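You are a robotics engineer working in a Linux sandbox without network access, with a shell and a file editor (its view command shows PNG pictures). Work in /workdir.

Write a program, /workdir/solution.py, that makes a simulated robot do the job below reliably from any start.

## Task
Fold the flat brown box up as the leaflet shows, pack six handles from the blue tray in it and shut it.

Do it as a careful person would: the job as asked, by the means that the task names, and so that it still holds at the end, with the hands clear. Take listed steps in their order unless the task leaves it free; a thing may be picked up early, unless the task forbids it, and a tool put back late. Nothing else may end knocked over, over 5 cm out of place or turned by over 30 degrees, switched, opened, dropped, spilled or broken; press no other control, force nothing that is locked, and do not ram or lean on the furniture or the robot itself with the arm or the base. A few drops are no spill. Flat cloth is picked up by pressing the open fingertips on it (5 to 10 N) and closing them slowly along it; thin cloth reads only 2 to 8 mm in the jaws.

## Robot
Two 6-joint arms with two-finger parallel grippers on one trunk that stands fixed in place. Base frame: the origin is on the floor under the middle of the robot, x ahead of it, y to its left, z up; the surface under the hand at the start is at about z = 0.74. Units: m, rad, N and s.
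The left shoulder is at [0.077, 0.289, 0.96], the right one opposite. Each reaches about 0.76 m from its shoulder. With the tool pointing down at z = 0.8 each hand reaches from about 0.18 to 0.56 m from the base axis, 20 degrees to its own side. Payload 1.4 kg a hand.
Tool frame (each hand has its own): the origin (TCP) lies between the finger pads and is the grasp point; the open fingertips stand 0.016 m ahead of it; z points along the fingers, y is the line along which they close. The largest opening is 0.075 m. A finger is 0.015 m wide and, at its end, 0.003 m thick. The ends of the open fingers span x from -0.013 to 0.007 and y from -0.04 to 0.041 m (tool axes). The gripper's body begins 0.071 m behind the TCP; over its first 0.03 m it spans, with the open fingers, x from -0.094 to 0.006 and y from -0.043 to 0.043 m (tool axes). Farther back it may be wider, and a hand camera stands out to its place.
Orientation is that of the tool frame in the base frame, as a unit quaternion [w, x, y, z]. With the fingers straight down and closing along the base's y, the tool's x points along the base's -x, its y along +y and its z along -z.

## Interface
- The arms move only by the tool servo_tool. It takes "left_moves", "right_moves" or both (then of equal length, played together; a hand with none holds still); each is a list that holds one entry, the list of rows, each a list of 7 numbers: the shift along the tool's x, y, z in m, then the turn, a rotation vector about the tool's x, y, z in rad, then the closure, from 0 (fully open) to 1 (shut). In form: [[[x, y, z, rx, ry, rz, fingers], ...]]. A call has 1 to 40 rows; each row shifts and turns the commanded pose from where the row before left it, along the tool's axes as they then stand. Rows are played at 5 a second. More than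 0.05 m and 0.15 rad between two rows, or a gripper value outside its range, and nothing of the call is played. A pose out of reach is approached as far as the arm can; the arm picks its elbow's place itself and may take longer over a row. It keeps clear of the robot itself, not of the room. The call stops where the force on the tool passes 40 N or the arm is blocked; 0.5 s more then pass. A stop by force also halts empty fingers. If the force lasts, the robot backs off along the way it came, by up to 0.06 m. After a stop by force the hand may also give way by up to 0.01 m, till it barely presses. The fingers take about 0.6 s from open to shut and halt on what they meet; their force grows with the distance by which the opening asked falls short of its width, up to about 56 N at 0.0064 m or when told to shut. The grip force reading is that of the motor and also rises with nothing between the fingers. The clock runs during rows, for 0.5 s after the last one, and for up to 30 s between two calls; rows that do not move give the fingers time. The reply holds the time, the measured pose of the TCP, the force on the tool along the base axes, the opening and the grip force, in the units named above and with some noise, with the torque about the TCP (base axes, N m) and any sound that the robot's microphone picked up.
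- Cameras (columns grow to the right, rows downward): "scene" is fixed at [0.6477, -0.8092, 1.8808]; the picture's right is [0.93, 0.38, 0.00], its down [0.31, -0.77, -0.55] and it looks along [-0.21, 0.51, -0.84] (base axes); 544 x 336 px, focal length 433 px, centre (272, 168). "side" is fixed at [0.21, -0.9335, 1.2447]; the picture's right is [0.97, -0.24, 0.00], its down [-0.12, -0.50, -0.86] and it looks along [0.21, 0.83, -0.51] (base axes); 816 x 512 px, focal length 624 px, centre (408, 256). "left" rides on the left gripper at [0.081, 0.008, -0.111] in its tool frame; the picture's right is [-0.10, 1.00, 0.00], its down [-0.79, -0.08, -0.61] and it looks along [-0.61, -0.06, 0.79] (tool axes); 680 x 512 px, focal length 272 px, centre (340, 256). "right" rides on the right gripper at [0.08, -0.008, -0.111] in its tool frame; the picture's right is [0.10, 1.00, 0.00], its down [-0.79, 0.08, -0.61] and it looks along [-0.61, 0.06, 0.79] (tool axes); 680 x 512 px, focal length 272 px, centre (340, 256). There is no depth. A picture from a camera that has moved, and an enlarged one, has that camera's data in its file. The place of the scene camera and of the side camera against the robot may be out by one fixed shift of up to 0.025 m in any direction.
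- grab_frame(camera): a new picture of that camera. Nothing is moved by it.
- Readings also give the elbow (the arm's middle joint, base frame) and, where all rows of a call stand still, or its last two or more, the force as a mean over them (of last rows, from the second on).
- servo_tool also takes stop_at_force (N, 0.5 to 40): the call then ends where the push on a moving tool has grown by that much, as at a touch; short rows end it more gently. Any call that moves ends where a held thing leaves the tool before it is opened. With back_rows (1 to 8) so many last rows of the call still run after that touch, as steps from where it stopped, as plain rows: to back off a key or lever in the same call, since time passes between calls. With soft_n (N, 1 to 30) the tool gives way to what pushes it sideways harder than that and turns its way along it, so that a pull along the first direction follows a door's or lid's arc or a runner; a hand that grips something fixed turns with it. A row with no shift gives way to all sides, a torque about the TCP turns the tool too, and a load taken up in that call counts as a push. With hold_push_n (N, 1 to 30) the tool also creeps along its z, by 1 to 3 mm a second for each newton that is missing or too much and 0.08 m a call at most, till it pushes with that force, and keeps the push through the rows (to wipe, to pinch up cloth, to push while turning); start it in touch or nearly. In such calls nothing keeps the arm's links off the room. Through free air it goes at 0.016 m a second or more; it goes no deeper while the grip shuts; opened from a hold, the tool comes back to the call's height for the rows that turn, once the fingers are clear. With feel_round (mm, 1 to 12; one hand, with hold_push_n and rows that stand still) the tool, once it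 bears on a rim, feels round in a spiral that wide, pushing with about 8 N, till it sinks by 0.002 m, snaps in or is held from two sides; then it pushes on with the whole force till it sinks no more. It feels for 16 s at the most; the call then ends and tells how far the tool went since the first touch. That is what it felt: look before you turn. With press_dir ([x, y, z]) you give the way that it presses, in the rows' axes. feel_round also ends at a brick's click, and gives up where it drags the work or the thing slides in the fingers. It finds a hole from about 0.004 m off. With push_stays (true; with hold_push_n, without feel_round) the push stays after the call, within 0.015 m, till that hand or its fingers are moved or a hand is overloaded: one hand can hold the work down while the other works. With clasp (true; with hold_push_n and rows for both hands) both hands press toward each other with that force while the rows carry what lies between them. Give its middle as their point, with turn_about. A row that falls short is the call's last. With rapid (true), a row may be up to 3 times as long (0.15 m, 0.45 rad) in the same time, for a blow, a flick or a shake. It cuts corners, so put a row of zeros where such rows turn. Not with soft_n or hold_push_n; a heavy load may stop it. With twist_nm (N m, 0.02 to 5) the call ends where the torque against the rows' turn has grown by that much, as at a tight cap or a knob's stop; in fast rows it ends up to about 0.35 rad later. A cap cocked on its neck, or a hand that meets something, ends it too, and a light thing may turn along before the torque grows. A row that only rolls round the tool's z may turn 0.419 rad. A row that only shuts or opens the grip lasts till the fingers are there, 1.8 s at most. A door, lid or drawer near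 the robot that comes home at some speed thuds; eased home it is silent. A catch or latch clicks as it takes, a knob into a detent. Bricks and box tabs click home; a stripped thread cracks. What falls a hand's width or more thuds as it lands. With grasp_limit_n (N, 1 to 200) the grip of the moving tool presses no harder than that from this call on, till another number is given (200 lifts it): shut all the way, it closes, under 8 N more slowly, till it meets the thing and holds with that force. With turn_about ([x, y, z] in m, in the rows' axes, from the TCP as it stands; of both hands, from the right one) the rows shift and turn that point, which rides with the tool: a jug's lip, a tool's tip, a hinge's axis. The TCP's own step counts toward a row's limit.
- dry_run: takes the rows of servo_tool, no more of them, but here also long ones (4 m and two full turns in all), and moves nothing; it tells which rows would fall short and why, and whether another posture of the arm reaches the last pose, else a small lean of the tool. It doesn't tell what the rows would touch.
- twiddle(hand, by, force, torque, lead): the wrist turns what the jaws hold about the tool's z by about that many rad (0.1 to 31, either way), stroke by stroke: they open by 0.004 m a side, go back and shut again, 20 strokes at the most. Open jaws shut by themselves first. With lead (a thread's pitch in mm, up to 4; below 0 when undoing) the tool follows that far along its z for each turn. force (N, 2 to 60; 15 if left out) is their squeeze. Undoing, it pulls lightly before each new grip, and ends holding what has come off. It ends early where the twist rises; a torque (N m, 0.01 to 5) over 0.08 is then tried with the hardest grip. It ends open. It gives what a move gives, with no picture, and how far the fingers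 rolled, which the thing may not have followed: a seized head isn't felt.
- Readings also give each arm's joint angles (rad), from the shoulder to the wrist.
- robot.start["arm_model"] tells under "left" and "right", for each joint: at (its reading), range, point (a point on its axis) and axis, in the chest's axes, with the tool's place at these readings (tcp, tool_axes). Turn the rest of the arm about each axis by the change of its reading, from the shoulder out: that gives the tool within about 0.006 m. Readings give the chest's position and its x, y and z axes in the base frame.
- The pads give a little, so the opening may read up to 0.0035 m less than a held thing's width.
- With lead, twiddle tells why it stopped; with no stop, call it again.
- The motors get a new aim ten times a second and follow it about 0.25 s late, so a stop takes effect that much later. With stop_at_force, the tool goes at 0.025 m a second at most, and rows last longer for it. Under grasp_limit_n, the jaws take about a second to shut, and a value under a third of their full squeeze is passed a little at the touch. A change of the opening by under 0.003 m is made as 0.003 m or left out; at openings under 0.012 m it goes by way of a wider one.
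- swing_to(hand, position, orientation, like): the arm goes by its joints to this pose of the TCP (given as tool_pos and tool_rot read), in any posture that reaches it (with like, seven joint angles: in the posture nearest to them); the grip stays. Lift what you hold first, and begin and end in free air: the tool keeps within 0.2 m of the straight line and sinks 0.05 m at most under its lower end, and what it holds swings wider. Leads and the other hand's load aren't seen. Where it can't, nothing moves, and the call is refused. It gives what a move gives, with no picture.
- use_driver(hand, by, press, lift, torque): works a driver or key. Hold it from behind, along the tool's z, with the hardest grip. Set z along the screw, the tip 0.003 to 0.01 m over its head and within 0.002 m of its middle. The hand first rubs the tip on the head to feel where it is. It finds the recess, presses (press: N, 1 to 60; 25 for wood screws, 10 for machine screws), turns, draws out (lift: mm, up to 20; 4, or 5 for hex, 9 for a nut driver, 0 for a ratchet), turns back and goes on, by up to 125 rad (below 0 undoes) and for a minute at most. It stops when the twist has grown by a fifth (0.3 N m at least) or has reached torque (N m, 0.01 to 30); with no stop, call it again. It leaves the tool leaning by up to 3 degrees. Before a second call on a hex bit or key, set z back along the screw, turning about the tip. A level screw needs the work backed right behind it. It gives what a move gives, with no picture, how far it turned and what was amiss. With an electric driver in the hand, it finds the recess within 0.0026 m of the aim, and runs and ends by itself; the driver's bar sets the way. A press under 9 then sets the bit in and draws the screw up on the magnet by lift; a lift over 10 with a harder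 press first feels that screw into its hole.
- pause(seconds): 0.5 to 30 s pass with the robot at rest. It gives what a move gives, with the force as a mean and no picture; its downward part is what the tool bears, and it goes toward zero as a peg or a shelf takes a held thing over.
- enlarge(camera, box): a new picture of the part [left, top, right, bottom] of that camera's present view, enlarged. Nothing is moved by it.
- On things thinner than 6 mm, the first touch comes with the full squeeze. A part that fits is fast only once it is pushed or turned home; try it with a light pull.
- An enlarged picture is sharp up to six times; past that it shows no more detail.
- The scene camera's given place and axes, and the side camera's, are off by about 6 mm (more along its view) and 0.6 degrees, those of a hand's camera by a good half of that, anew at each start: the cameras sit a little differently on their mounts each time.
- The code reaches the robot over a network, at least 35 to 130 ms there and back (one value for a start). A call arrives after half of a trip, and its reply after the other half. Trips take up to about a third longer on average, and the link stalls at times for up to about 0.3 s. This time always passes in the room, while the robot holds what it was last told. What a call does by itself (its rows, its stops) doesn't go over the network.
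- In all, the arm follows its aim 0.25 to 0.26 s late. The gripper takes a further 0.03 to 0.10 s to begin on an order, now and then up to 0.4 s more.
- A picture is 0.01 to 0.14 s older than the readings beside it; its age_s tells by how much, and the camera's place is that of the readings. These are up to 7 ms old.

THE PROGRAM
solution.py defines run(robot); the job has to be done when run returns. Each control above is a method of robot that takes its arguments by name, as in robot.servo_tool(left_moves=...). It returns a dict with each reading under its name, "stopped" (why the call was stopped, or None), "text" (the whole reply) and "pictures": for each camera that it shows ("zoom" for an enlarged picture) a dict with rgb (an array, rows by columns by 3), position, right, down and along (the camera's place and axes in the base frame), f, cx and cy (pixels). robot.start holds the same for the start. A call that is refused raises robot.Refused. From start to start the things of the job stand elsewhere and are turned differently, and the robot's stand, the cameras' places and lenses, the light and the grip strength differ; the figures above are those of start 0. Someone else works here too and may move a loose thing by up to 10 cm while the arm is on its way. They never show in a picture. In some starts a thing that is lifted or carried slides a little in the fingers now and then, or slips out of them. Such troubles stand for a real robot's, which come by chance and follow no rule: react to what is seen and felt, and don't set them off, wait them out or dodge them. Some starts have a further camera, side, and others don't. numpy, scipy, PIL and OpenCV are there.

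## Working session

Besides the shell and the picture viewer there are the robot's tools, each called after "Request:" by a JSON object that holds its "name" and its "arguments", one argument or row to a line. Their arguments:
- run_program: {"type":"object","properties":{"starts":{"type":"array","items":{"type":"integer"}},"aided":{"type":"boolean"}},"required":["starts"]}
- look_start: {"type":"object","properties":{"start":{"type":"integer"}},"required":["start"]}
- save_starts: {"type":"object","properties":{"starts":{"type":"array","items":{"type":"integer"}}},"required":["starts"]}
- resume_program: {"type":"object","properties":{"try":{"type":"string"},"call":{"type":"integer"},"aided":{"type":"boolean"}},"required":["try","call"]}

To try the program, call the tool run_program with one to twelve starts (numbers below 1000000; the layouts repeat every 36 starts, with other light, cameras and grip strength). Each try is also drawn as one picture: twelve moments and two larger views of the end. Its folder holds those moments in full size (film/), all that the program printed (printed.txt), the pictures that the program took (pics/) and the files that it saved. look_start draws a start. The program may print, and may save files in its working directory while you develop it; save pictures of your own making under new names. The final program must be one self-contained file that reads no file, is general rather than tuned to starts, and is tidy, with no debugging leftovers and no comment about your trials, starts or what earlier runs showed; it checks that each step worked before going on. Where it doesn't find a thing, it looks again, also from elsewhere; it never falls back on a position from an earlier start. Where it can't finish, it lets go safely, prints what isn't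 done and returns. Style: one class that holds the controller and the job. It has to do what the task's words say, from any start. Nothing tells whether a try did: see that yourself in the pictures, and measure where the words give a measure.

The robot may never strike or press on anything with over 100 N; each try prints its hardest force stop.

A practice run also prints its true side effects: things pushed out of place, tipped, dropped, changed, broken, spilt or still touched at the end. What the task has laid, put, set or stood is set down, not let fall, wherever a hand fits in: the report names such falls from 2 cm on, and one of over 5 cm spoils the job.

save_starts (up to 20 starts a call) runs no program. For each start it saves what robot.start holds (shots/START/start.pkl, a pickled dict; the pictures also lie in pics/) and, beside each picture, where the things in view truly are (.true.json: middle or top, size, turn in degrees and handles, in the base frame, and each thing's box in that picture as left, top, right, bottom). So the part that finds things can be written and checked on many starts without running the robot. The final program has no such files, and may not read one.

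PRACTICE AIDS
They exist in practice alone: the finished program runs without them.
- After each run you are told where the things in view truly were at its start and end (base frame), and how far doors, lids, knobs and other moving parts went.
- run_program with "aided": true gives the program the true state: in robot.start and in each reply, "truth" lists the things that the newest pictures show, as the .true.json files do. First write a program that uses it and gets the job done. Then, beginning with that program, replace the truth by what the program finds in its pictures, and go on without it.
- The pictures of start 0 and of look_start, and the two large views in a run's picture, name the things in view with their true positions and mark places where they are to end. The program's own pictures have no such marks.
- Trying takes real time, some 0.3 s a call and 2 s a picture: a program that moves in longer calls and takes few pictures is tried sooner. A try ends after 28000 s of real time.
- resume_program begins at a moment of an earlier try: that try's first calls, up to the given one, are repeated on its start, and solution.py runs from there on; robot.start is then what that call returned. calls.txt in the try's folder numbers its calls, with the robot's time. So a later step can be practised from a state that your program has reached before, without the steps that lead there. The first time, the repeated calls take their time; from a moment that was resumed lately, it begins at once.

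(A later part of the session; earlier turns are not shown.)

View /tmp/m.png

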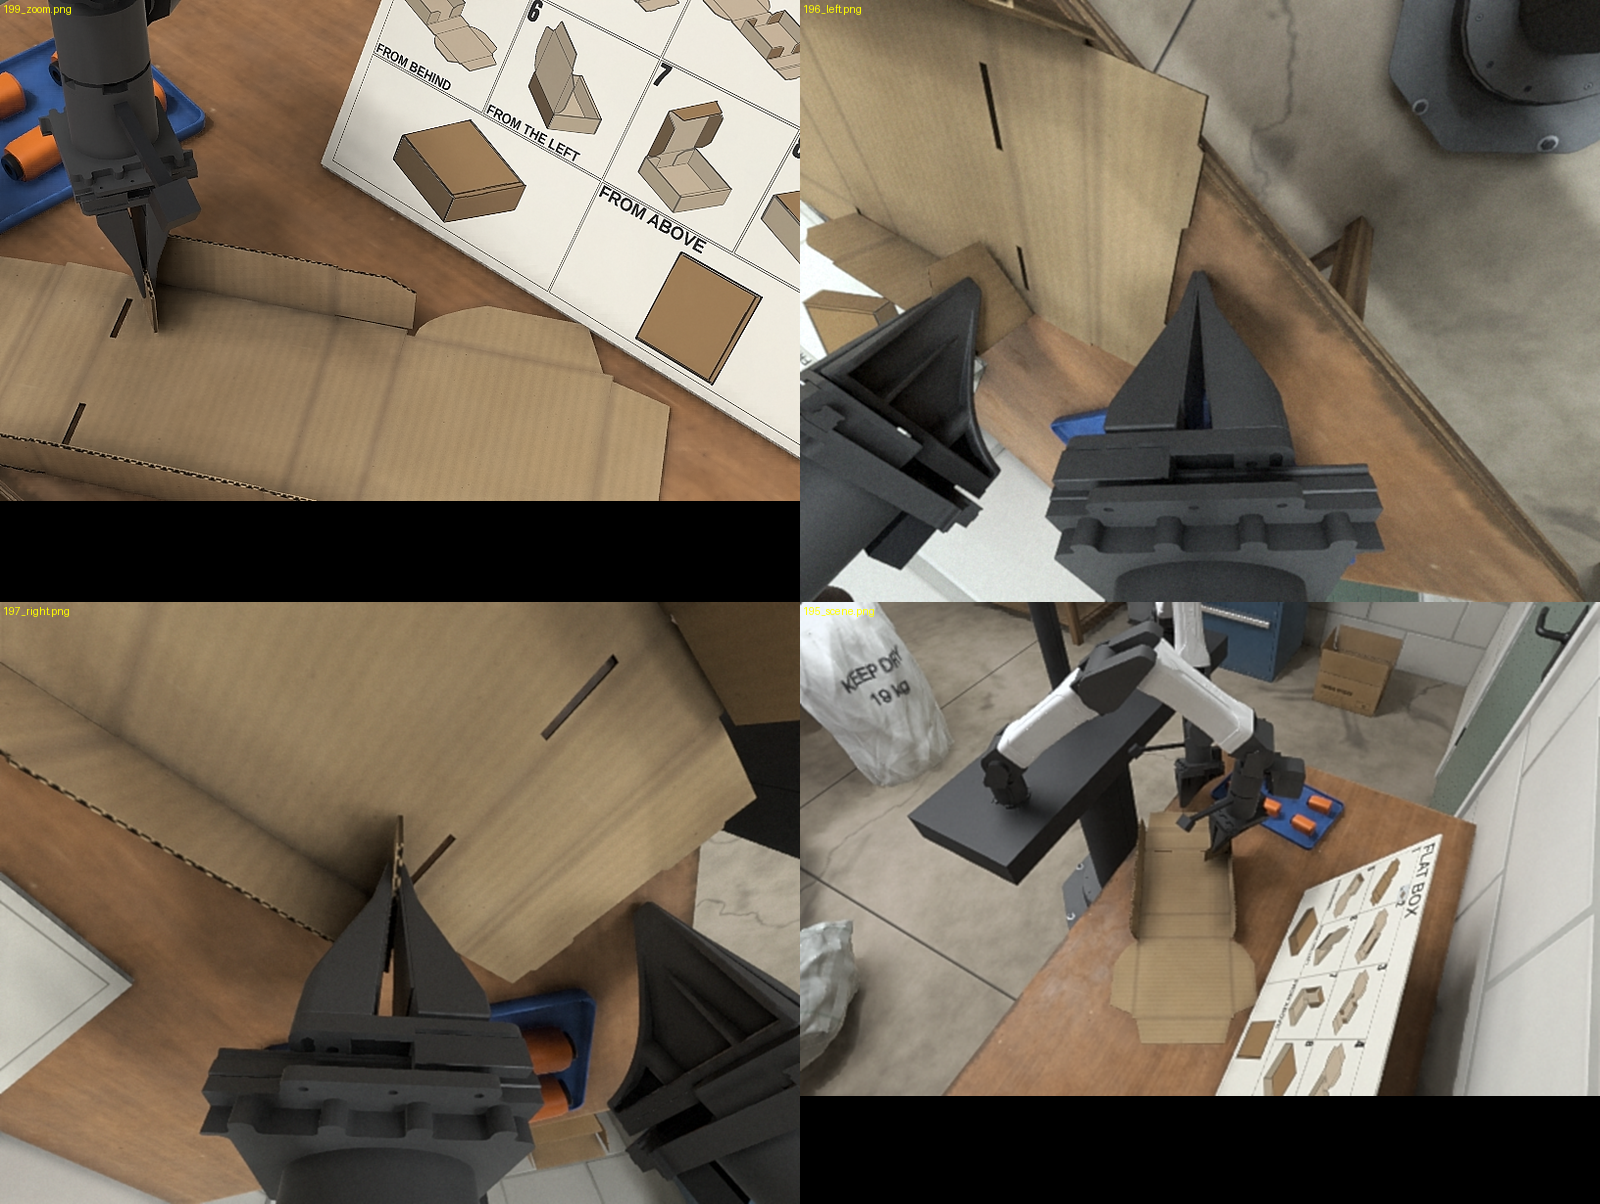

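```bash
cd /workdir; cmp solution.py dev/solution_118.py && echo final-in-place; ls runs | grep -o "start[0-9]*" | sort -u | tr '\n' ' '
```

```text
final-in-place
start0 start1 start10 start11 start12 start13 start14 start15 start16 start17 start18 start19 start2 start20 start21 start22 start23 start24 start25 start26 start27 start28 start29 start3 start30 start31 start38 start39 start4 start40 start41 start43 start46 start47 start49 start5 start51 start52 start53 start54 start6 start7 start8 start9 
```

Request:
{"name": "run_program", "arguments": {
  "starts": [32,33,34,35,109,110,111,112,121,122,123,124]
}}

```text
start 32: the program ran to its end; ended at 369 s after 158 calls; force stops 0; side effects: none; picture: runs/122_start32/film.png
truly, at the start (base frame, m): flat brown box middle [0.307, -0.24, 0.741], turned -168.0 degrees; handle middle [0.331, 0.043, 0.757], turned -94.0 degrees; flat brown box inside top [0.308, -0.242, 0.743], turned -168.0 degrees; handle middle [0.501, 0.049, 0.757], turned -90.0 degrees; handle middle [0.328, 0.115, 0.757], turned -84.0 degrees; handle middle [0.416, 0.046, 0.757], turned -83.0 degrees; handle middle [0.413, 0.118, 0.757], turned -91.0 degrees; handle middle [0.498, 0.121, 0.757], turned -80.0 degrees; flat brown box front wall middle [0.286, -0.142, 0.741], turned to -0.0 degrees (shut 90.0, open 0.0); flat brown box left side middle [0.415, -0.217, 0.741], turned to 0.0 degrees (shut 90.0, open 0.0); flat brown box left front ear middle [0.393, -0.117, 0.741], turned to -0.0 degrees (shut 90.0, open 0.0); flat brown box wall top middle [0.28, -0.115, 0.741], turned to -0.0 degrees (shut 90.0, open 0.0); flat brown box inner wall middle [0.274, -0.089, 0.741], turned to 0.0 degrees (shut 90.0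, open 0.0); flat brown box back wall middle [0.329, -0.339, 0.741], turned to -0.0 degrees (shut 90.0, open 0.0); flat brown box left back ear middle [0.436, -0.315, 0.741], turned to 0.0 degrees (shut 90.0, open 0.0); flat brown box right side middle [0.199, -0.264, 0.741], turned to 0.0 degrees (shut 90.0, open 0.0)
truly, at the end (base frame, m): flat brown box middle [0.307, -0.24, 0.741], turned -168.0 degrees; handle middle [0.331, 0.043, 0.757], turned -94.0 degrees; flat brown box inside top [0.308, -0.242, 0.743], turned -168.0 degrees; handle middle [0.501, 0.049, 0.757], turned -90.0 degrees; handle middle [0.328, 0.115, 0.757], turned -84.0 degrees; handle middle [0.416, 0.046, 0.757], turned -83.0 degrees; handle middle [0.413, 0.118, 0.757], turned -91.0 degrees; handle middle [0.498, 0.121, 0.757], turned -80.0 degrees; flat brown box right back ear middle [0.221, -0.362, 0.741], turned to 0.0 degrees (shut 90.0, open 0.0); flat brown box back wall middle [0.329, -0.339, 0.741], turned to -0.0 degrees (shut 90.0, open 0.0); flat brown box right side middle [0.199, -0.264, 0.741], turned to 0.0 degrees (shut 90.0, open 0.0); flat brown box right lid wing middle [0.252, -0.457, 0.741], turned to 0.0 degrees (shut 90.0, open 0.0); flat brown box lid middle [0.349, -0.432, 0.741], turned to 0.0 degrees (shut 90.0, open 0.0); flat brown box left back ear middle [0.436, -0.315, 0.741], turned to 0.0 degrees (shut 90.0, open 0.0); flat brown box left side middle [0.415, -0.217, 0.741], turned to 0.0 degrees (shut 90.0, open 0.0); flat brown box right front ear middle [0.177, -0.164, 0.741], turned to -0.0 degrees (shut 90.0, open 0.0)
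truly, parts that move: flat brown box front wall turns from 90 (shut) to 0 (open) degrees: -0 at the start, -0 to -0 on the way, -0 at the end; flat brown box left side turns from 90 (shut) to 0 (open) degrees: 0 at the start, 0 to 0 on the way, 0 at the end; flat brown box left front ear turns from 90 (shut) to 0 (open) degrees: -0 at the start, -0 to -0 on the way, -0 at the end; flat brown box wall top turns from 90 (shut) to 0 (open) degrees: -0 at the start, -0 to -0 on the way, -0 at the end; flat brown box inner wall turns from 90 (shut) to 0 (open) degrees: 0 at the start, 0 to 0 on the way, 0 at the end; flat brown box back wall turns from 90 (shut) to 0 (open) degrees: -0 at the start, -0 to -0 on the way, -0 at the end; flat brown box left back ear turns from 90 (shut) to 0 (open) degrees: 0 at the start, 0 to 0 on the way, 0 at the end; flat brown box right side turns from 90 (shut) to 0 (open) degrees: 0 at the start, 0 to 0 on the way, 0 at the end
Letting go and looking again: out of reach.
Letting go and looking again: out of reach.
Letting go and looking again: out of reach.
Letting go and looking again: out of reach.
Letting go and looking again: out of reach.
Letting go and looking again: out of reach.
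Letting go and looking again: out of reach.
Letting go and looking again: out of reach.
Letting go and looking again: out of reach.
Letting go and looking again: out of reach.
Letting go and looking again: out of reach.
Letting go and looking again: out of reach.
The job is not done: the near side does not stay up.

start 33: the program ran to its end; ended at 616 s after 265 calls; force stops 0; side effects: none; picture: runs/122_start33/film.png
truly, at the start (base frame, m): flat brown box middle [0.481, -0.303, 0.741], turned 154.0 degrees; handle middle [0.615, 0.054, 0.757], turned -99.0 degrees; flat brown box inside top [0.481, -0.304, 0.743], turned 154.0 degrees; handle middle [0.594, -0.015, 0.757], turned -109.0 degrees; handle middle [0.513, 0.009, 0.757], turned -102.0 degrees; handle middle [0.452, 0.102, 0.757], turned -103.0 degrees; handle middle [0.431, 0.034, 0.757], turned -113.0 degrees; handle middle [0.534, 0.078, 0.757], turned -110.0 degrees; flat brown box right side middle [0.382, -0.255, 0.741], turned to 0.0 degrees (shut 90.0, open 0.0); flat brown box right front ear middle [0.426, -0.163, 0.741], turned to -0.0 degrees (shut 90.0, open 0.0); flat brown box right back ear middle [0.338, -0.345, 0.741], turned to 0.0 degrees (shut 90.0, open 0.0); flat brown box front wall middle [0.525, -0.212, 0.741], turned to -0.0 degrees (shut 90.0, open 0.0); flat brown box wall top middle [0.537, -0.187, 0.741], turned to -0.0 degrees (shut 90.0, open 0.0); flat brown box inner wall middle [0.549, -0.163, 0.741], turned to 0.0 degrees (shut 90.0, open 0.0); flat brown box back wall middle [0.438, -0.394, 0.741], turned to -0.0 degrees (shut 90.0, open 0.0); flat brown box right lid wing middle [0.305, -0.439, 0.741], turned to 0.0 degrees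 (shut 90.0, open 0.0)
truly, at the end (base frame, m): flat brown box middle [0.479, -0.302, 0.742], turned 155.0 degrees; handle middle [0.615, 0.054, 0.757], turned -99.0 degrees; flat brown box inside top [0.479, -0.303, 0.743], turned 155.0 degrees; handle middle [0.594, -0.015, 0.757], turned -109.0 degrees; handle middle [0.513, 0.009, 0.757], turned -102.0 degrees; handle middle [0.452, 0.102, 0.757], turned -103.0 degrees; handle middle [0.431, 0.034, 0.757], turned -113.0 degrees; handle middle [0.534, 0.078, 0.757], turned -110.0 degrees; flat brown box right back ear middle [0.337, -0.345, 0.748], turned to 0.0 degrees (shut 90.0, open 0.0); flat brown box right lid wing middle [0.303, -0.439, 0.742], turned to 0.0 degrees (shut 90.0, open 0.0); flat brown box right side middle [0.38, -0.255, 0.748], turned to 15.1 degrees (shut 90.0, open 0.0); flat brown box back wall middle [0.436, -0.393, 0.742], turned to -0.0 degrees (shut 90.0, open 0.0); flat brown box lid middle [0.395, -0.479, 0.741], turned to 0.0 degrees (shut 90.0, open 0.0); flat brown box right front ear middle [0.424, -0.162, 0.748], turned to -0.0 degrees (shut 90.0, open 0.0); flat brown box lid flap middle [0.356, -0.561, 0.742], turned to 0.0 degrees (shut 90.0, open 0.0); flat brown box front wall middle [0.523, -0.211, 0.741], turned to 0.0 degrees (shut 90.0, open 0.0)
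truly, parts that move: flat brown box right side turns from 90 (shut) to 0 (open) degrees: 0 at the start, 0 to 15.1 on the way, 15.1 at the end; flat brown box right front ear turns from 90 (shut) to 0 (open) degrees: -0 at the start, -0 to -0 on the way, -0 at the end; flat brown box right back ear turns from 90 (shut) to 0 (open) degrees: 0 at the start, 0 to 0.1 on the way, 0 at the end; flat brown box front wall turns from 90 (shut) to 0 (open) degrees: -0 at the start, -0 to -0 on the way, 0 at the end; flat brown box wall top turns from 90 (shut) to 0 (open) degrees: -0 at the start, -0 to 0.1 on the way, 0.1 at the end; flat brown box inner wall turns from 90 (shut) to 0 (open) degrees: 0 at the start, 0 to 0 on the way, 0 at the end; flat brown box back wall turns from 90 (shut) to 0 (open) degrees: -0 at the start, -0.1 to 0.1 on the way, -0 at the end; flat brown box right lid wing turns from 90 (shut) to 0 (open) degrees: 0 at the start, 0 to 0 on the way, 0 at the end
Letting go and looking again: the fingertips have slid off the box.
Letting go and looking again: the fingertips have slid off the box.
Letting go and looking again: the fingertips have slid off the box.
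Letting go and looking again: the fingertips have slid off the box.
Letting go and looking again: the fingertips have slid off the box.
Letting go and looking again: the fingertips have slid off the box.
Letting go and looking again: the fingertips have slid off the box.
Letting go and looking again: the fingertips have slid off the box.
Letting go and looking again: the fingertips have slid off the box.
Letting go and looking again: the fingertips have slid off the box.
Letting go and looking again: the fingertips have slid off the box.
The job is not done: the near side does not stay up.

start 34: the program ran to its end; ended at 1282 s after 648 calls; force stops 0; side effects: none; picture: runs/122_start34/film.png
truly, at the start (base frame, m): flat brown box middle [0.358, -0.114, 0.741], turned 172.0 degrees; handle middle [0.432, 0.12, 0.757], turned 74.0 degrees; flat brown box inside top [0.358, -0.115, 0.743], turned 172.0 degrees; handle middle [0.366, 0.209, 0.757], turned 75.0 degrees; handle middle [0.449, 0.19, 0.757], turned 82.0 degrees; handle middle [0.531, 0.17, 0.757], turned 71.0 degrees; handle middle [0.349, 0.139, 0.757], turned 85.0 degrees; handle middle [0.515, 0.1, 0.757], turned 81.0 degrees; flat brown box right side middle [0.249, -0.099, 0.741], turned to 0.0 degrees (shut 90.0, open 0.0); flat brown box right front ear middle [0.262, 0.003, 0.741], turned to -0.0 degrees (shut 90.0, open 0.0); flat brown box front wall middle [0.372, -0.014, 0.741], turned to -0.0 degrees (shut 90.0, open 0.0); flat brown box right back ear middle [0.235, -0.198, 0.741], turned to 0.0 degrees (shut 90.0, open 0.0); flat brown box wall top middle [0.375, 0.013, 0.741], turned to -0.0 degrees (shut 90.0, open 0.0); flat brown box inner wall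 middle [0.379, 0.04, 0.741], turned to 0.0 degrees (shut 90.0, open 0.0); flat brown box back wall middle [0.345, -0.214, 0.741], turned to -0.0 degrees (shut 90.0, open 0.0); blue tray middle [0.44, 0.155, 0.746], turned 77.0 degrees
truly, at the end (base frame, m): flat brown box middle [0.41, -0.121, 0.741], turned 156.0 degrees; handle middle [0.432, -0.176, 0.756], turned 66.0 degrees; flat brown box inside top [0.409, -0.122, 0.743], turned 156.0 degrees; handle middle [0.462, -0.106, 0.756], turned 62.0 degrees; handle middle [0.446, -0.14, 0.756], turned 66.0 degrees; handle middle [0.365, -0.144, 0.756], turned 66.0 degrees; handle middle [0.394, -0.074, 0.756], turned 64.0 degrees; handle middle [0.381, -0.111, 0.756], turned 67.0 degrees; flat brown box back wall middle [0.378, -0.192, 0.766], turned to 87.2 degrees (shut 90.0, open 0.0); flat brown box right back ear middle [0.325, -0.163, 0.766], turned to 89.4 degrees (shut 90.0, open 0.0); flat brown box left back ear middle [0.434, -0.213, 0.766], turned to 89.4 degrees (shut 90.0, open 0.0); flat brown box lid middle [0.407, -0.128, 0.792], turned to 90.6 degrees (shut 90.0, open 0.0); blue tray middle [0.44, 0.155, 0.746], turned 77.0 degrees; flat brown box right lid wing middle [0.333, -0.09, 0.774], turned to 87.6 degrees (shut 90.0, open 0.0); flat brown box right side middle [0.331, -0.085, 0.766], turned to 89.0 degrees (shut 90.0, open 0.0); flat brown box left lid wing middle [0.484, -0.158, 0.774], turned to 87.6 degrees (shut 90.0, open 0.0)
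truly, parts that move: flat brown box right side turns from 90 (shut) to 0 (open) degrees: 0 at the start, 0 to 139.4 on the way, 89 at the end; flat brown box right front ear turns from 90 (shut) to 0 (open) degrees: -0 at the start, -6.7 to 157.7 on the way, 89.6 at the end; flat brown box front wall turns from 90 (shut) to 0 (open) degrees: -0 at the start, -0.4 to 91.3 on the way, 89.4 at the end; flat brown box right back ear turns from 90 (shut) to 0 (open) degrees: 0 at the start, -6.8 to 156.8 on the way, 89.4 at the end; flat brown box wall top turns from 90 (shut) to 0 (open) degrees: -0 at the start, -0.2 to 98.4 on the way, 82.7 at the end; flat brown box inner wall turns from 90 (shut) to 0 (open) degrees: 0 at the start, 0 to 108.7 on the way, 96.3 at the end; flat brown box back wall turns from 90 (shut) to 0 (open) degrees: -0 at the start, -0.5 to 90.6 on the way, 87.2 at the end; flat brown box lid turns from 90 (shut) to 0 (open) degrees: -0 at the start, -0.5 to 90.6 on the way, 90.6 at the end
The box is folded, holds the six handles and is shut.

start 35: the program ran to its end; ended at 1745 s after 873 calls; force stops 0; side effects: none; picture: runs/122_start35/film.png
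truly, at the start (base frame, m): flat brown box middle [0.428, -0.204, 0.741], turned -176.0 degrees; handle middle [0.479, 0.046, 0.757], turned -98.0 degrees; flat brown box inside top [0.428, -0.205, 0.743], turned -176.0 degrees; handle middle [0.317, 0.135, 0.757], turned -92.0 degrees; handle middle [0.31, 0.064, 0.757], turned -102.0 degrees; handle middle [0.402, 0.127, 0.757], turned -99.0 degrees; handle middle [0.486, 0.118, 0.757], turned -88.0 degrees; handle middle [0.394, 0.055, 0.757], turned -91.0 degrees; flat brown box right front ear middle [0.31, -0.11, 0.741], turned to -0.0 degrees (shut 90.0, open 0.0); flat brown box wall top middle [0.419, -0.076, 0.741], turned to -0.0 degrees (shut 90.0, open 0.0); flat brown box front wall middle [0.421, -0.103, 0.741], turned to -0.0 degrees (shut 90.0, open 0.0); flat brown box inner wall middle [0.417, -0.049, 0.741], turned to 0.0 degrees (shut 90.0, open 0.0); flat brown box right side middle [0.318, -0.212, 0.741], turned to 0.0 degrees (shut 90.0, open 0.0); blue tray middle [0.398, 0.091, 0.746], turned -96.0 degrees; flat brown box left front ear middle [0.531, -0.093, 0.741], turned to -0.0 degrees (shut 90.0, open 0.0); flat brown box right back ear middle [0.326, -0.312, 0.741], turned to 0.0 degrees (shut 90.0, open 0.0)
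truly, at the end (base frame, m): flat brown box middle [0.412, -0.115, 0.741], turned 157.0 degrees; handle middle [0.42, -0.161, 0.756], turned -114.0 degrees; flat brown box inside top [0.411, -0.116, 0.743], turned 157.0 degrees; handle middle [0.462, -0.093, 0.756], turned 65.0 degrees; handle middle [0.44, -0.128, 0.756], turned -111.0 degrees; handle middle [0.356, -0.133, 0.756], turned -114.0 degrees; handle middle [0.389, -0.064, 0.756], turned -110.0 degrees; handle middle [0.372, -0.101, 0.756], turned -112.0 degrees; flat brown box right back ear middle [0.328, -0.159, 0.766], turned to 89.4 degrees (shut 90.0, open 0.0); flat brown box back wall middle [0.382, -0.186, 0.766], turned to 87.2 degrees (shut 90.0, open 0.0); flat brown box left back ear middle [0.439, -0.206, 0.766], turned to 89.4 degrees (shut 90.0, open 0.0); blue tray middle [0.401, 0.108, 0.746], turned -98.0 degrees; flat brown box lid middle [0.409, -0.122, 0.792], turned to 90.5 degrees (shut 90.0, open 0.0); flat brown box right lid wing middle [0.334, -0.086, 0.774], turned to 87.6 degrees (shut 90.0, open 0.0); flat brown box right side middle [0.332, -0.081, 0.766], turned to 88.9 degrees (shut 90.0, open 0.0); flat brown box left lid wing middle [0.487, -0.15, 0.774], turned to 88.0 degrees (shut 90.0, open 0.0)
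truly, parts that move: flat brown box right front ear turns from 90 (shut) to 0 (open) degrees: -0 at the start, -7.9 to 157.2 on the way, 89.6 at the end; flat brown box wall top turns from 90 (shut) to 0 (open) degrees: -0 at the start, -0.2 to 98.5 on the way, 83.8 at the end; flat brown box front wall turns from 90 (shut) to 0 (open) degrees: -0 at the start, -0.2 to 91.3 on the way, 89.4 at the end; flat brown box inner wall turns from 90 (shut) to 0 (open) degrees: 0 at the start, 0 to 108.4 on the way, 95.3 at the end; flat brown box right side turns from 90 (shut) to 0 (open) degrees: 0 at the start, 0 to 140 on the way, 88.9 at the end; flat brown box left front ear turns from 90 (shut) to 0 (open) degrees: -0 at the start, -6.7 to 151.8 on the way, 89.6 at the end; flat brown box right back ear turns from 90 (shut) to 0 (open) degrees: 0 at the start, -8.2 to 156.7 on the way, 89.4 at the end; flat brown box back wall turns from 90 (shut) to 0 (open) degrees: -0 at the start, -0.7 to 91.4 on the way, 87.2 at the end
Letting go and looking again: the lid does not stay down.
Letting go and looking again: the lid does not stay down.
The box is folded, holds the six handles and is shut.

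start 109: the program ran to its end; ended at 1342 s after 699 calls; force stops 0; side effects: none; picture: runs/122_start109/film.png
truly, at the start (base frame, m): flat brown box middle [0.52, -0.174, 0.741], turned 171.0 degrees; handle middle [0.445, 0.177, 0.757], turned 93.0 degrees; flat brown box inside top [0.52, -0.176, 0.743], turned 171.0 degrees; handle middle [0.537, 0.113, 0.757], turned 92.0 degrees; handle middle [0.53, 0.185, 0.757], turned 100.0 degrees; handle middle [0.452, 0.105, 0.757], turned 103.0 degrees; handle middle [0.614, 0.193, 0.757], turned 89.0 degrees; handle middle [0.621, 0.121, 0.757], turned 99.0 degrees; flat brown box right front ear middle [0.426, -0.056, 0.741], turned to -0.0 degrees (shut 90.0, open 0.0); flat brown box right side middle [0.411, -0.158, 0.741], turned to 0.0 degrees (shut 90.0, open 0.0); flat brown box right back ear middle [0.396, -0.257, 0.741], turned to 0.0 degrees (shut 90.0, open 0.0); blue tray middle [0.533, 0.149, 0.746], turned 95.0 degrees; flat brown box front wall middle [0.535, -0.075, 0.741], turned to -0.0 degrees (shut 90.0, open 0.0); flat brown box wall top middle [0.539, -0.047, 0.742], turned to -0.0 degrees (shut 90.0, open 0.0); flat brown box inner wall middle [0.543, -0.021, 0.742], turned to -0.0 degrees (shut 90.0, open 0.0); flat brown box back wall middle [0.505, -0.274, 0.741], turned to 0.0 degrees (shut 90.0, open 0.0)
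truly, at the end (base frame, m): flat brown box middle [0.412, -0.126, 0.741], turned 157.0 degrees; handle middle [0.432, -0.182, 0.756], turned 65.0 degrees; flat brown box inside top [0.412, -0.128, 0.743], turned 157.0 degrees; handle middle [0.466, -0.109, 0.756], turned 63.0 degrees; handle middle [0.451, -0.146, 0.756], turned 66.0 degrees; handle middle [0.367, -0.153, 0.756], turned 66.0 degrees; handle middle [0.404, -0.082, 0.756], turned 63.0 degrees; handle middle [0.385, -0.116, 0.756], turned 68.0 degrees; flat brown box right back ear middle [0.328, -0.17, 0.766], turned to 90.2 degrees (shut 90.0, open 0.0); flat brown box back wall middle [0.381, -0.197, 0.766], turned to 87.9 degrees (shut 90.0, open 0.0); flat brown box left back ear middle [0.438, -0.217, 0.766], turned to 90.1 degrees (shut 90.0, open 0.0); flat brown box lid middle [0.41, -0.132, 0.791], turned to 91.0 degrees (shut 90.0, open 0.0); flat brown box right lid wing middle [0.335, -0.096, 0.773], turned to 87.7 degrees (shut 90.0, open 0.0); flat brown box right side middle [0.332, -0.092, 0.766], turned to 89.0 degrees (shut 90.0, open 0.0); flat brown box left lid wing middle [0.487, -0.162, 0.773], turned to 87.6 degrees (shut 90.0, open 0.0); flat brown box left side middle [0.492, -0.161, 0.766], turned to 89.0 degrees (shut 90.0, open 0.0)
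truly, parts that move: flat brown box right front ear turns from 90 (shut) to 0 (open) degrees: -0 at the start, -6 to 155.7 on the way, 89.6 at the end; flat brown box right side turns from 90 (shut) to 0 (open) degrees: 0 at the start, 0 to 138.7 on the way, 89 at the end; flat brown box right back ear turns from 90 (shut) to 0 (open) degrees: 0 at the start, -6.2 to 156.9 on the way, 90.2 at the end; flat brown box front wall turns from 90 (shut) to 0 (open) degrees: -0 at the start, -3.2 to 91.1 on the way, 89.4 at the end; flat brown box wall top turns from 90 (shut) to 0 (open) degrees: -0 at the start, -0.2 to 97.9 on the way, 84.4 at the end; flat brown box inner wall turns from 90 (shut) to 0 (open) degrees: -0 at the start, -0 to 108.3 on the way, 94.7 at the end; flat brown box back wall turns from 90 (shut) to 0 (open) degrees: 0 at the start, -1.6 to 90.6 on the way, 87.9 at the end; flat brown box right lid wing turns from 90 (shut) to 0 (open) degrees: 0 at the start, 0 to 150.1 on the way, 87.7 at the end
Letting go and looking again: stopped in row 3 (left hand): the arm was blocked (hand on something outside); the commanded pose is now the measured one.
The box is folded, holds the six handles and is shut.

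start 110: the program ran to its end; ended at 1402 s after 773 calls; force stops 0; side effects: none; picture: runs/122_start110/film.png
truly, at the start (base frame, m): flat brown box middle [0.499, -0.175, 0.741], turned 167.0 degrees; handle middle [0.565, 0.17, 0.757], turned -66.0 degrees; flat brown box inside top [0.498, -0.177, 0.743], turned 167.0 degrees; handle middle [0.423, 0.053, 0.757], turned -80.0 degrees; handle middle [0.586, 0.101, 0.757], turned -76.0 degrees; handle middle [0.504, 0.077, 0.757], turned -69.0 degrees; handle middle [0.484, 0.146, 0.757], turned -77.0 degrees; handle middle [0.402, 0.122, 0.757], turned -70.0 degrees; flat brown box right side middle [0.391, -0.151, 0.741], turned to 0.0 degrees (shut 90.0, open 0.0); flat brown box right front ear middle [0.413, -0.051, 0.741], turned to -0.0 degrees (shut 90.0, open 0.0); flat brown box right back ear middle [0.369, -0.249, 0.741], turned to 0.0 degrees (shut 90.0, open 0.0); blue tray middle [0.494, 0.111, 0.746], turned -74.0 degrees; flat brown box front wall middle [0.52, -0.077, 0.741], turned to -0.0 degrees (shut 90.0, open 0.0); flat brown box back wall middle [0.477, -0.274, 0.741], turned to -0.0 degrees (shut 90.0, open 0.0); flat brown box right lid wing middle [0.358, -0.348, 0.741], turned to 0.0 degrees (shut 90.0, open 0.0); flat brown box wall top middle [0.526, -0.05, 0.741], turned to -0.0 degrees (shut 90.0, open 0.0)
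truly, at the end (base frame, m): flat brown box middle [0.414, -0.113, 0.741], turned 157.0 degrees; handle middle [0.424, -0.161, 0.756], turned -111.0 degrees; flat brown box inside top [0.414, -0.114, 0.743], turned 157.0 degrees; handle middle [0.457, -0.092, 0.756], turned -110.0 degrees; handle middle [0.374, -0.1, 0.756], turned -114.0 degrees; flat brown box right back ear middle [0.33, -0.157, 0.766], turned to 89.3 degrees (shut 90.0, open 0.0); flat brown box back wall middle [0.384, -0.184, 0.766], turned to 87.1 degrees (shut 90.0, open 0.0); flat brown box left back ear middle [0.44, -0.204, 0.766], turned to 89.4 degrees (shut 90.0, open 0.0); flat brown box lid middle [0.411, -0.119, 0.793], turned to 89.8 degrees (shut 90.0, open 0.0); flat brown box right lid wing middle [0.337, -0.083, 0.775], turned to 87.5 degrees (shut 90.0, open 0.0); flat brown box right side middle [0.334, -0.078, 0.766], turned to 88.9 degrees (shut 90.0, open 0.0); flat brown box left lid wing middle [0.489, -0.148, 0.775], turned to 87.7 degrees (shut 90.0, open 0.0); flat brown box left side middle [0.494, -0.147, 0.766], turned to 89.5 degrees (shut 90.0, open 0.0); blue tray middle [0.494, 0.112, 0.746], turned -74.0 degrees; flat brown box right front ear middle [0.39, -0.022, 0.766], turned to 89.6 degrees (shut 90.0, open 0.0); flat brown box lid flap middle [0.44, -0.053, 0.778], turned to 89.2 degrees (shut 90.0, open 0.0)
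truly, parts that move: flat brown box right side turns from 90 (shut) to 0 (open) degrees: 0 at the start, 0 to 138.6 on the way, 88.9 at the end; flat brown box right front ear turns from 90 (shut) to 0 (open) degrees: -0 at the start, -5.8 to 156.8 on the way, 89.6 at the end; flat brown box right back ear turns from 90 (shut) to 0 (open) degrees: 0 at the start, -6 to 157.5 on the way, 89.3 at the end; flat brown box front wall turns from 90 (shut) to 0 (open) degrees: -0 at the start, -1.4 to 91.5 on the way, 89.4 at the end; flat brown box back wall turns from 90 (shut) to 0 (open) degrees: -0 at the start, -1.7 to 90.6 on the way, 87.1 at the end; flat brown box right lid wing turns from 90 (shut) to 0 (open) degrees: 0 at the start, 0 to 149.9 on the way, 87.5 at the end; flat brown box wall top turns from 90 (shut) to 0 (open) degrees: -0 at the start, -0.2 to 97.2 on the way, 82 at the end; flat brown box inner wall turns from 90 (shut) to 0 (open) degrees: 0 at the start, 0 to 108.3 on the way, 97.1 at the end
Letting go and looking again: the box has moved.
The box is folded, holds the six handles and is shut.

start 111: the program ran to its end; ended at 1397 s after 709 calls; force stops 0; side effects: box handle2 was dropped, not set down; handle was let fall 5 cm into its place; picture: runs/122_start111/film.png
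truly, at the start (base frame, m): flat brown box middle [0.418, -0.295, 0.741], turned -180.0 degrees; handle middle [0.489, 0.003, 0.757], turned -160.0 degrees; flat brown box inside top [0.418, -0.297, 0.743], turned -180.0 degrees; handle middle [0.419, -0.013, 0.757], turned -170.0 degrees; handle middle [0.383, 0.153, 0.757], turned -174.0 degrees; handle middle [0.401, 0.07, 0.757], turned -163.0 degrees; handle middle [0.471, 0.086, 0.757], turned -171.0 degrees; handle middle [0.453, 0.169, 0.757], turned -164.0 degrees; flat brown box right front ear middle [0.307, -0.193, 0.741], turned to -0.0 degrees (shut 90.0, open 0.0); flat brown box front wall middle [0.418, -0.194, 0.741], turned to -0.0 degrees (shut 90.0, open 0.0); flat brown box right side middle [0.308, -0.296, 0.741], turned to 0.0 degrees (shut 90.0, open 0.0); flat brown box wall top middle [0.417, -0.167, 0.741], turned to -0.0 degrees (shut 90.0, open 0.0); flat brown box inner wall middle [0.417, -0.14, 0.741], turned to 0.0 degrees (shut 90.0, open 0.0); flat brown box right back ear middle [0.308, -0.396, 0.741], turned to 0.0 degrees (shut 90.0, open 0.0); flat brown box left front ear middle [0.528, -0.192, 0.741], turned to -0.0 degrees (shut 90.0, open 0.0); flat brown box back wall middle [0.419, -0.396, 0.741], turned to -0.0 degrees (shut 90.0, open 0.0)
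truly, at the end (base frame, m): flat brown box middle [0.388, -0.152, 0.741], turned 158.0 degrees; handle middle [0.41, -0.203, 0.756], turned -110.0 degrees; flat brown box inside top [0.387, -0.154, 0.743], turned 158.0 degrees; handle middle [0.428, -0.131, 0.756], turned -112.0 degrees; handle middle [0.422, -0.168, 0.756], turned 67.0 degrees; handle middle [0.335, -0.175, 0.756], turned -111.0 degrees; handle middle [0.366, -0.105, 0.756], turned -110.0 degrees; handle middle [0.35, -0.141, 0.756], turned -110.0 degrees; flat brown box back wall middle [0.358, -0.224, 0.766], turned to 87.3 degrees (shut 90.0, open 0.0); flat brown box right back ear middle [0.304, -0.197, 0.766], turned to 89.6 degrees (shut 90.0, open 0.0); flat brown box lid middle [0.385, -0.159, 0.791], turned to 91.6 degrees (shut 90.0, open 0.0); flat brown box right lid wing middle [0.31, -0.124, 0.773], turned to 87.6 degrees (shut 90.0, open 0.0); flat brown box right side middle [0.307, -0.119, 0.766], turned to 89.1 degrees (shut 90.0, open 0.0); flat brown box left lid wing middle [0.463, -0.187, 0.773], turned to 87.8 degrees (shut 90.0, open 0.0); flat brown box left side middle [0.468, -0.185, 0.766], turned to 89.8 degrees (shut 90.0, open 0.0); blue tray middle [0.436, 0.078, 0.746], turned -168.0 degrees
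truly, parts that move: flat brown box right front ear turns from 90 (shut) to 0 (open) degrees: -0 at the start, -8.3 to 156.9 on the way, 89.6 at the end; flat brown box front wall turns from 90 (shut) to 0 (open) degrees: -0 at the start, -0.4 to 91.2 on the way, 89.5 at the end; flat brown box right side turns from 90 (shut) to 0 (open) degrees: 0 at the start, 0 to 140.2 on the way, 89.1 at the end; flat brown box wall top turns from 90 (shut) to 0 (open) degrees: -0 at the start, -0.2 to 98.3 on the way, 80.9 at the end; flat brown box inner wall turns from 90 (shut) to 0 (open) degrees: 0 at the start, 0 to 108.1 on the way, 98.1 at the end; flat brown box right back ear turns from 90 (shut) to 0 (open) degrees: 0 at the start, -8.5 to 156.5 on the way, 89.6 at the end; flat brown box left front ear turns from 90 (shut) to 0 (open) degrees: -0 at the start, -6.9 to 144.3 on the way, 89.6 at the end; flat brown box back wall turns from 90 (shut) to 0 (open) degrees: -0 at the start, -1.4 to 90.6 on the way, 87.3 at the end
Letting go and looking again: out of reach.
The box is folded, holds the six handles and is shut.

start 112: the program ran to its end; ended at 1214 s after 640 calls; force stops 0; side effects: none; picture: runs/122_start112/film.png
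truly, at the start (base frame, m): flat brown box middle [0.368, -0.062, 0.741], turned 162.0 degrees; handle middle [0.391, 0.211, 0.757], turned -92.0 degrees; flat brown box inside top [0.367, -0.064, 0.743], turned 162.0 degrees; handle middle [0.56, 0.222, 0.757], turned -88.0 degrees; handle middle [0.475, 0.216, 0.757], turned -81.0 degrees; handle middle [0.471, 0.288, 0.757], turned -89.0 degrees; handle middle [0.386, 0.283, 0.757], turned -82.0 degrees; handle middle [0.556, 0.293, 0.757], turned -78.0 degrees; flat brown box right side middle [0.263, -0.028, 0.741], turned to 0.0 degrees (shut 90.0, open 0.0); flat brown box right front ear middle [0.294, 0.069, 0.741], turned to -0.0 degrees (shut 90.0, open 0.0); flat brown box right back ear middle [0.232, -0.123, 0.741], turned to 0.0 degrees (shut 90.0, open 0.0); blue tray middle [0.473, 0.252, 0.746], turned -86.0 degrees; flat brown box front wall middle [0.399, 0.034, 0.741], turned to -0.0 degrees (shut 90.0, open 0.0); flat brown box back wall middle [0.337, -0.158, 0.741], turned to -0.0 degrees (shut 90.0, open 0.0); flat brown box wall top middle [0.407, 0.06, 0.741], turned to -0.0 degrees (shut 90.0, open 0.0); flat brown box inner wall middle [0.416, 0.086, 0.741], turned to 0.0 degrees (shut 90.0, open 0.0)
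truly, at the end (base frame, m): flat brown box middle [0.414, -0.12, 0.741], turned 157.0 degrees; handle middle [0.431, -0.172, 0.756], turned -113.0 degrees; flat brown box inside top [0.413, -0.121, 0.743], turned 157.0 degrees; handle middle [0.457, -0.099, 0.756], turned -111.0 degrees; handle middle [0.441, -0.133, 0.756], turned -111.0 degrees; handle middle [0.357, -0.14, 0.756], turned -111.0 degrees; handle middle [0.391, -0.072, 0.756], turned -112.0 degrees; handle middle [0.376, -0.107, 0.756], turned -112.0 degrees; flat brown box right back ear middle [0.33, -0.164, 0.766], turned to 89.4 degrees (shut 90.0, open 0.0); flat brown box back wall middle [0.384, -0.191, 0.766], turned to 87.2 degrees (shut 90.0, open 0.0); flat brown box left back ear middle [0.441, -0.21, 0.766], turned to 89.4 degrees (shut 90.0, open 0.0); flat brown box lid middle [0.411, -0.126, 0.793], turned to 90.1 degrees (shut 90.0, open 0.0); blue tray middle [0.473, 0.252, 0.746], turned -86.0 degrees; flat brown box right lid wing middle [0.336, -0.091, 0.775], turned to 87.5 degrees (shut 90.0, open 0.0); flat brown box right side middle [0.333, -0.086, 0.766], turned to 88.9 degrees (shut 90.0, open 0.0); bare sleeve middle [0.325, -0.567, 0.748], turned 78.0 degrees
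truly, parts that move: flat brown box right side turns from 90 (shut) to 0 (open) degrees: 0 at the start, 0 to 139.9 on the way, 88.9 at the end; flat brown box right front ear turns from 90 (shut) to 0 (open) degrees: -0 at the start, -7.5 to 156.8 on the way, 89.6 at the end; flat brown box right back ear turns from 90 (shut) to 0 (open) degrees: 0 at the start, -7.8 to 156.9 on the way, 89.4 at the end; flat brown box front wall turns from 90 (shut) to 0 (open) degrees: -0 at the start, -0.1 to 91.4 on the way, 89.5 at the end; flat brown box back wall turns from 90 (shut) to 0 (open) degrees: -0 at the start, -0.1 to 90.6 on the way, 87.2 at the end; flat brown box wall top turns from 90 (shut) to 0 (open) degrees: -0 at the start, -0.2 to 97.3 on the way, 81.4 at the end; flat brown box inner wall turns from 90 (shut) to 0 (open) degrees: 0 at the start, 0 to 107 on the way, 97.7 at the end; flat brown box lid turns from 90 (shut) to 0 (open) degrees: -0 at the start, -0.5 to 90.1 on the way, 90.1 at the end
The box is folded, holds the six handles and is shut.

start 121: the program ran to its end; ended at 1394 s after 741 calls; force stops 0; side effects: none; picture: runs/122_start121/film.png
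truly, at the start (base frame, m): flat brown box middle [0.506, -0.15, 0.741], turned 167.0 degrees; handle middle [0.57, 0.107, 0.757], turned -77.0 degrees; flat brown box inside top [0.506, -0.152, 0.743], turned 167.0 degrees; handle middle [0.476, 0.167, 0.757], turned -78.0 degrees; handle middle [0.486, 0.096, 0.757], turned -88.0 degrees; handle middle [0.56, 0.179, 0.757], turned -85.0 degrees; handle middle [0.655, 0.119, 0.757], turned -84.0 degrees; handle middle [0.644, 0.191, 0.757], turned -74.0 degrees; flat brown box right side middle [0.398, -0.126, 0.741], turned to 0.0 degrees (shut 90.0, open 0.0); flat brown box right front ear middle [0.421, -0.026, 0.741], turned to -0.0 degrees (shut 90.0, open 0.0); flat brown box right back ear middle [0.377, -0.224, 0.741], turned to 0.0 degrees (shut 90.0, open 0.0); flat brown box front wall middle [0.528, -0.052, 0.741], turned to -0.0 degrees (shut 90.0, open 0.0); flat brown box wall top middle [0.534, -0.025, 0.741], turned to -0.0 degrees (shut 90.0, open 0.0); flat brown box inner wall middle [0.54, 0.001, 0.741], turned to 0.0 degrees (shut 90.0, open 0.0); flat brown box right lid wing middle [0.365, -0.323, 0.741], turned to 0.0 degrees (shut 90.0, open 0.0); flat brown box back wall middle [0.485, -0.249, 0.741], turned to -0.0 degrees (shut 90.0, open 0.0)
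truly, at the end (base frame, m): flat brown box middle [0.411, -0.121, 0.741], turned 156.0 degrees; handle middle [0.424, -0.172, 0.756], turned -112.0 degrees; flat brown box inside top [0.41, -0.122, 0.743], turned 156.0 degrees; handle middle [0.455, -0.102, 0.756], turned -112.0 degrees; handle middle [0.439, -0.135, 0.756], turned -114.0 degrees; handle middle [0.361, -0.144, 0.756], turned -112.0 degrees; handle middle [0.394, -0.076, 0.756], turned -112.0 degrees; handle middle [0.379, -0.109, 0.756], turned -113.0 degrees; flat brown box right back ear middle [0.326, -0.163, 0.766], turned to 89.4 degrees (shut 90.0, open 0.0); flat brown box back wall middle [0.379, -0.192, 0.766], turned to 87.1 degrees (shut 90.0, open 0.0); flat brown box left back ear middle [0.436, -0.212, 0.766], turned to 89.4 degrees (shut 90.0, open 0.0); flat brown box lid middle [0.408, -0.127, 0.793], turned to 89.7 degrees (shut 90.0, open 0.0); flat brown box right lid wing middle [0.334, -0.09, 0.775], turned to 87.5 degrees (shut 90.0, open 0.0); flat brown box right side middle [0.332, -0.085, 0.766], turned to 88.9 degrees (shut 90.0, open 0.0); flat brown box left lid wing middle [0.485, -0.158, 0.775], turned to 87.5 degrees (shut 90.0, open 0.0); flat brown box left side middle [0.49, -0.156, 0.766], turned to 88.9 degrees (shut 90.0, open 0.0)
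truly, parts that move: flat brown box right side turns from 90 (shut) to 0 (open) degrees: 0 at the start, 0 to 136.4 on the way, 88.9 at the end; flat brown box right front ear turns from 90 (shut) to 0 (open) degrees: -0 at the start, -2.6 to 156.3 on the way, 89.6 at the end; flat brown box right back ear turns from 90 (shut) to 0 (open) degrees: 0 at the start, -2.7 to 157 on the way, 89.4 at the end; flat brown box front wall turns from 90 (shut) to 0 (open) degrees: -0 at the start, -1.9 to 91.4 on the way, 89.5 at the end; flat brown box wall top turns from 90 (shut) to 0 (open) degrees: -0 at the start, -0.2 to 98.9 on the way, 81.5 at the end; flat brown box inner wall turns from 90 (shut) to 0 (open) degrees: 0 at the start, 0 to 107.8 on the way, 97.5 at the end; flat brown box right lid wing turns from 90 (shut) to 0 (open) degrees: 0 at the start, 0 to 149.6 on the way, 87.5 at the end; flat brown box back wall turns from 90 (shut) to 0 (open) degrees: -0 at the start, -1.8 to 90.6 on the way, 87.1 at the end
The box is folded, holds the six handles and is shut.

start 122: the program ran to its end; ended at 1454 s after 585 calls; force stops 0; side effects: flat box lid is still touched; picture: runs/122_start122/film.png
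truly, at the start (base frame, m): flat brown box middle [0.506, -0.101, 0.741], turned 177.0 degrees; handle middle [0.675, 0.244, 0.757], turned -93.0 degrees; flat brown box inside top [0.506, -0.103, 0.743], turned 177.0 degrees; handle middle [0.592, 0.26, 0.757], turned -104.0 degrees; handle middle [0.494, 0.206, 0.757], turned -107.0 degrees; handle middle [0.508, 0.276, 0.757], turned -97.0 degrees; handle middle [0.578, 0.19, 0.757], turned -96.0 degrees; handle middle [0.661, 0.174, 0.757], turned -103.0 degrees; flat brown box right front ear middle [0.401, 0.007, 0.741], turned to -0.0 degrees (shut 90.0, open 0.0); flat brown box right side middle [0.395, -0.095, 0.741], turned to 0.0 degrees (shut 90.0, open 0.0); flat brown box right back ear middle [0.39, -0.195, 0.741], turned to 0.0 degrees (shut 90.0, open 0.0); flat brown box front wall middle [0.511, 0.0, 0.741], turned to -0.0 degrees (shut 90.0, open 0.0); flat brown box wall top middle [0.513, 0.027, 0.741], turned to -0.0 degrees (shut 90.0, open 0.0); flat brown box inner wall middle [0.514, 0.054, 0.741], turned to 0.0 degrees (shut 90.0, open 0.0); flat brown box back wall middle [0.5, -0.202, 0.741], turned to -0.0 degrees (shut 90.0, open 0.0); flat brown box right lid wing middle [0.395, -0.295, 0.741], turned to 0.0 degrees (shut 90.0, open 0.0)
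truly, at the end (base frame, m): flat brown box middle [0.371, -0.216, 0.74], turned 146.0 degrees; handle middle [0.507, 0.204, 0.757], turned -103.0 degrees; flat brown box inside top [0.369, -0.218, 0.741], turned 146.0 degrees; handle middle [0.592, 0.26, 0.757], turned -104.0 degrees; handle middle [0.508, 0.276, 0.757], turned -97.0 degrees; handle middle [0.578, 0.19, 0.757], turned -96.0 degrees; handle middle [0.661, 0.174, 0.757], turned -103.0 degrees; handle middle [0.675, 0.244, 0.757], turned -93.0 degrees; flat brown box lid flap middle [0.223, -0.357, 0.87], turned to 55.8 degrees (shut 90.0, open 0.0); flat brown box left lid wing middle [0.332, -0.371, 0.837], turned to 86.5 degrees (shut 90.0, open 0.0); flat brown box lid middle [0.264, -0.339, 0.798], turned to 27.0 degrees (shut 90.0, open 0.0); flat brown box right lid wing middle [0.202, -0.282, 0.786], turned to 87.6 degrees (shut 90.0, open 0.0); flat brown box left back ear middle [0.372, -0.31, 0.767], turned to 90.4 degrees (shut 90.0, open 0.0); flat brown box back wall middle [0.318, -0.297, 0.735], turned to 37.6 degrees (shut 90.0, open 0.0); flat brown box left side middle [0.43, -0.263, 0.789], turned to 88.8 degrees (shut 90.0, open 0.0); flat brown box right back ear middle [0.278, -0.246, 0.73], turned to 90.7 degrees (shut 90.0, open 0.0)
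truly, parts that move: flat brown box right front ear turns from 90 (shut) to 0 (open) degrees: -0 at the start, -6.5 to 156.5 on the way, 89.6 at the end; flat brown box right side turns from 90 (shut) to 0 (open) degrees: 0 at the start, 0 to 139.1 on the way, 88.8 at the end; flat brown box right back ear turns from 90 (shut) to 0 (open) degrees: 0 at the start, -6.7 to 157.1 on the way, 90.7 at the end; flat brown box front wall turns from 90 (shut) to 0 (open) degrees: -0 at the start, -4 to 91.1 on the way, 89.4 at the end; flat brown box wall top turns from 90 (shut) to 0 (open) degrees: -0 at the start, -0.2 to 98.7 on the way, 82.2 at the end; flat brown box inner wall turns from 90 (shut) to 0 (open) degrees: 0 at the start, 0 to 109.3 on the way, 96.9 at the end; flat brown box back wall turns from 90 (shut) to 0 (open) degrees: -0 at the start, -1.4 to 83.8 on the way, 37.6 at the end; flat brown box right lid wing turns from 90 (shut) to 0 (open) degrees: 0 at the start, 0 to 150.3 on the way, 87.6 at the end
Letting go and looking again: the box is not seen as expected.
Letting go and looking again: the box is not seen as expected.
Letting go and looking again: the box is not seen as expected.
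The job is not done: the box is not found.

start 123: the program ran to its end; ended at 1314 s after 686 calls; force stops 0; side effects: none; picture: runs/122_start123/film.png
truly, at the start (base frame, m): flat brown box middle [0.403, -0.123, 0.741], turned -172.0 degrees; handle middle [0.452, 0.199, 0.757], turned -109.0 degrees; flat brown box inside top [0.403, -0.125, 0.743], turned -172.0 degrees; handle middle [0.533, 0.176, 0.757], turned -98.0 degrees; handle middle [0.432, 0.13, 0.757], turned -101.0 degrees; handle middle [0.514, 0.107, 0.757], turned -108.0 degrees; handle middle [0.35, 0.153, 0.757], turned -112.0 degrees; handle middle [0.37, 0.223, 0.757], turned -102.0 degrees; flat brown box right side middle [0.293, -0.139, 0.741], turned to 0.0 degrees (shut 90.0, open 0.0); flat brown box right front ear middle [0.279, -0.038, 0.741], turned to -0.0 degrees (shut 90.0, open 0.0); flat brown box front wall middle [0.388, -0.023, 0.741], turned to -0.0 degrees (shut 90.0, open 0.0); flat brown box right back ear middle [0.308, -0.238, 0.741], turned to 0.0 degrees (shut 90.0, open 0.0); flat brown box wall top middle [0.384, 0.004, 0.741], turned to -0.0 degrees (shut 90.0, open 0.0); flat brown box back wall middle [0.417, -0.223, 0.741], turned to -0.0 degrees (shut 90.0, open 0.0); flat brown box inner wall middle [0.38, 0.03, 0.741], turned to 0.0 degrees (shut 90.0, open 0.0); blue tray middle [0.442, 0.165, 0.746], turned -106.0 degrees
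truly, at the end (base frame, m): flat brown box middle [0.411, -0.127, 0.741], turned 155.0 degrees; handle middle [0.424, -0.18, 0.756], turned -114.0 degrees; flat brown box inside top [0.41, -0.129, 0.743], turned 155.0 degrees; handle middle [0.456, -0.108, 0.756], turned -117.0 degrees; handle middle [0.439, -0.145, 0.756], turned -115.0 degrees; handle middle [0.357, -0.146, 0.756], turned -118.0 degrees; handle middle [0.393, -0.077, 0.756], turned -114.0 degrees; handle middle [0.373, -0.112, 0.756], turned -114.0 degrees; flat brown box right back ear middle [0.326, -0.168, 0.766], turned to 89.4 degrees (shut 90.0, open 0.0); flat brown box back wall middle [0.378, -0.198, 0.766], turned to 87.1 degrees (shut 90.0, open 0.0); flat brown box left back ear middle [0.434, -0.22, 0.766], turned to 89.4 degrees (shut 90.0, open 0.0); flat brown box lid middle [0.408, -0.134, 0.794], turned to 89.4 degrees (shut 90.0, open 0.0); blue tray middle [0.442, 0.165, 0.746], turned -106.0 degrees; flat brown box right lid wing middle [0.335, -0.095, 0.776], turned to 87.5 degrees (shut 90.0, open 0.0); flat brown box right side middle [0.332, -0.09, 0.766], turned to 88.8 degrees (shut 90.0, open 0.0); flat brown box left lid wing middle [0.485, -0.166, 0.776], turned to 87.5 degrees (shut 90.0, open 0.0)
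truly, parts that move: flat brown box right side turns from 90 (shut) to 0 (open) degrees: 0 at the start, 0 to 139.6 on the way, 88.8 at the end; flat brown box right front ear turns from 90 (shut) to 0 (open) degrees: -0 at the start, -7 to 158 on the way, 89.6 at the end; flat brown box front wall turns from 90 (shut) to 0 (open) degrees: -0 at the start, -1.3 to 91.4 on the way, 89.5 at the end; flat brown box right back ear turns from 90 (shut) to 0 (open) degrees: 0 at the start, -7.3 to 157 on the way, 89.4 at the end; flat brown box wall top turns from 90 (shut) to 0 (open) degrees: -0 at the start, -0.2 to 98.1 on the way, 80.8 at the end; flat brown box back wall turns from 90 (shut) to 0 (open) degrees: -0 at the start, -1.2 to 90.6 on the way, 87.1 at the end; flat brown box inner wall turns from 90 (shut) to 0 (open) degrees: 0 at the start, 0 to 108 on the way, 98.2 at the end; flat brown box left side turns from 90 (shut) to 0 (open) degrees: 0 at the start, 0 to 138.3 on the way, 88.8 at the end
The box is folded, holds the six handles and is shut.

start 124: the program ran to its end; ended at 1365 s after 717 calls; force stops 0; side effects: none; picture: runs/122_start124/film.png
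truly, at the start (base frame, m): flat brown box middle [0.448, -0.228, 0.741], turned 167.0 degrees; handle middle [0.549, 0.127, 0.757], turned -86.0 degrees; flat brown box inside top [0.447, -0.23, 0.743], turned 167.0 degrees; handle middle [0.458, 0.062, 0.757], turned -89.0 degrees; handle middle [0.543, 0.055, 0.757], turned -96.0 degrees; handle middle [0.379, 0.14, 0.757], turned -90.0 degrees; handle middle [0.374, 0.068, 0.757], turned -100.0 degrees; handle middle [0.464, 0.133, 0.757], turned -97.0 degrees; flat brown box right front ear middle [0.362, -0.104, 0.741], turned to -0.0 degrees (shut 90.0, open 0.0); flat brown box right side middle [0.34, -0.204, 0.741], turned to 0.0 degrees (shut 90.0, open 0.0); flat brown box right back ear middle [0.318, -0.302, 0.741], turned to 0.0 degrees (shut 90.0, open 0.0); flat brown box front wall middle [0.47, -0.13, 0.741], turned to -0.0 degrees (shut 90.0, open 0.0); flat brown box wall top middle [0.476, -0.103, 0.741], turned to -0.0 degrees (shut 90.0, open 0.0); flat brown box inner wall middle [0.482, -0.077, 0.741], turned to 0.0 degrees (shut 90.0, open 0.0); flat brown box back wall middle [0.425, -0.326, 0.741], turned to -0.0 degrees (shut 90.0, open 0.0); blue tray middle [0.461, 0.097, 0.746], turned -94.0 degrees
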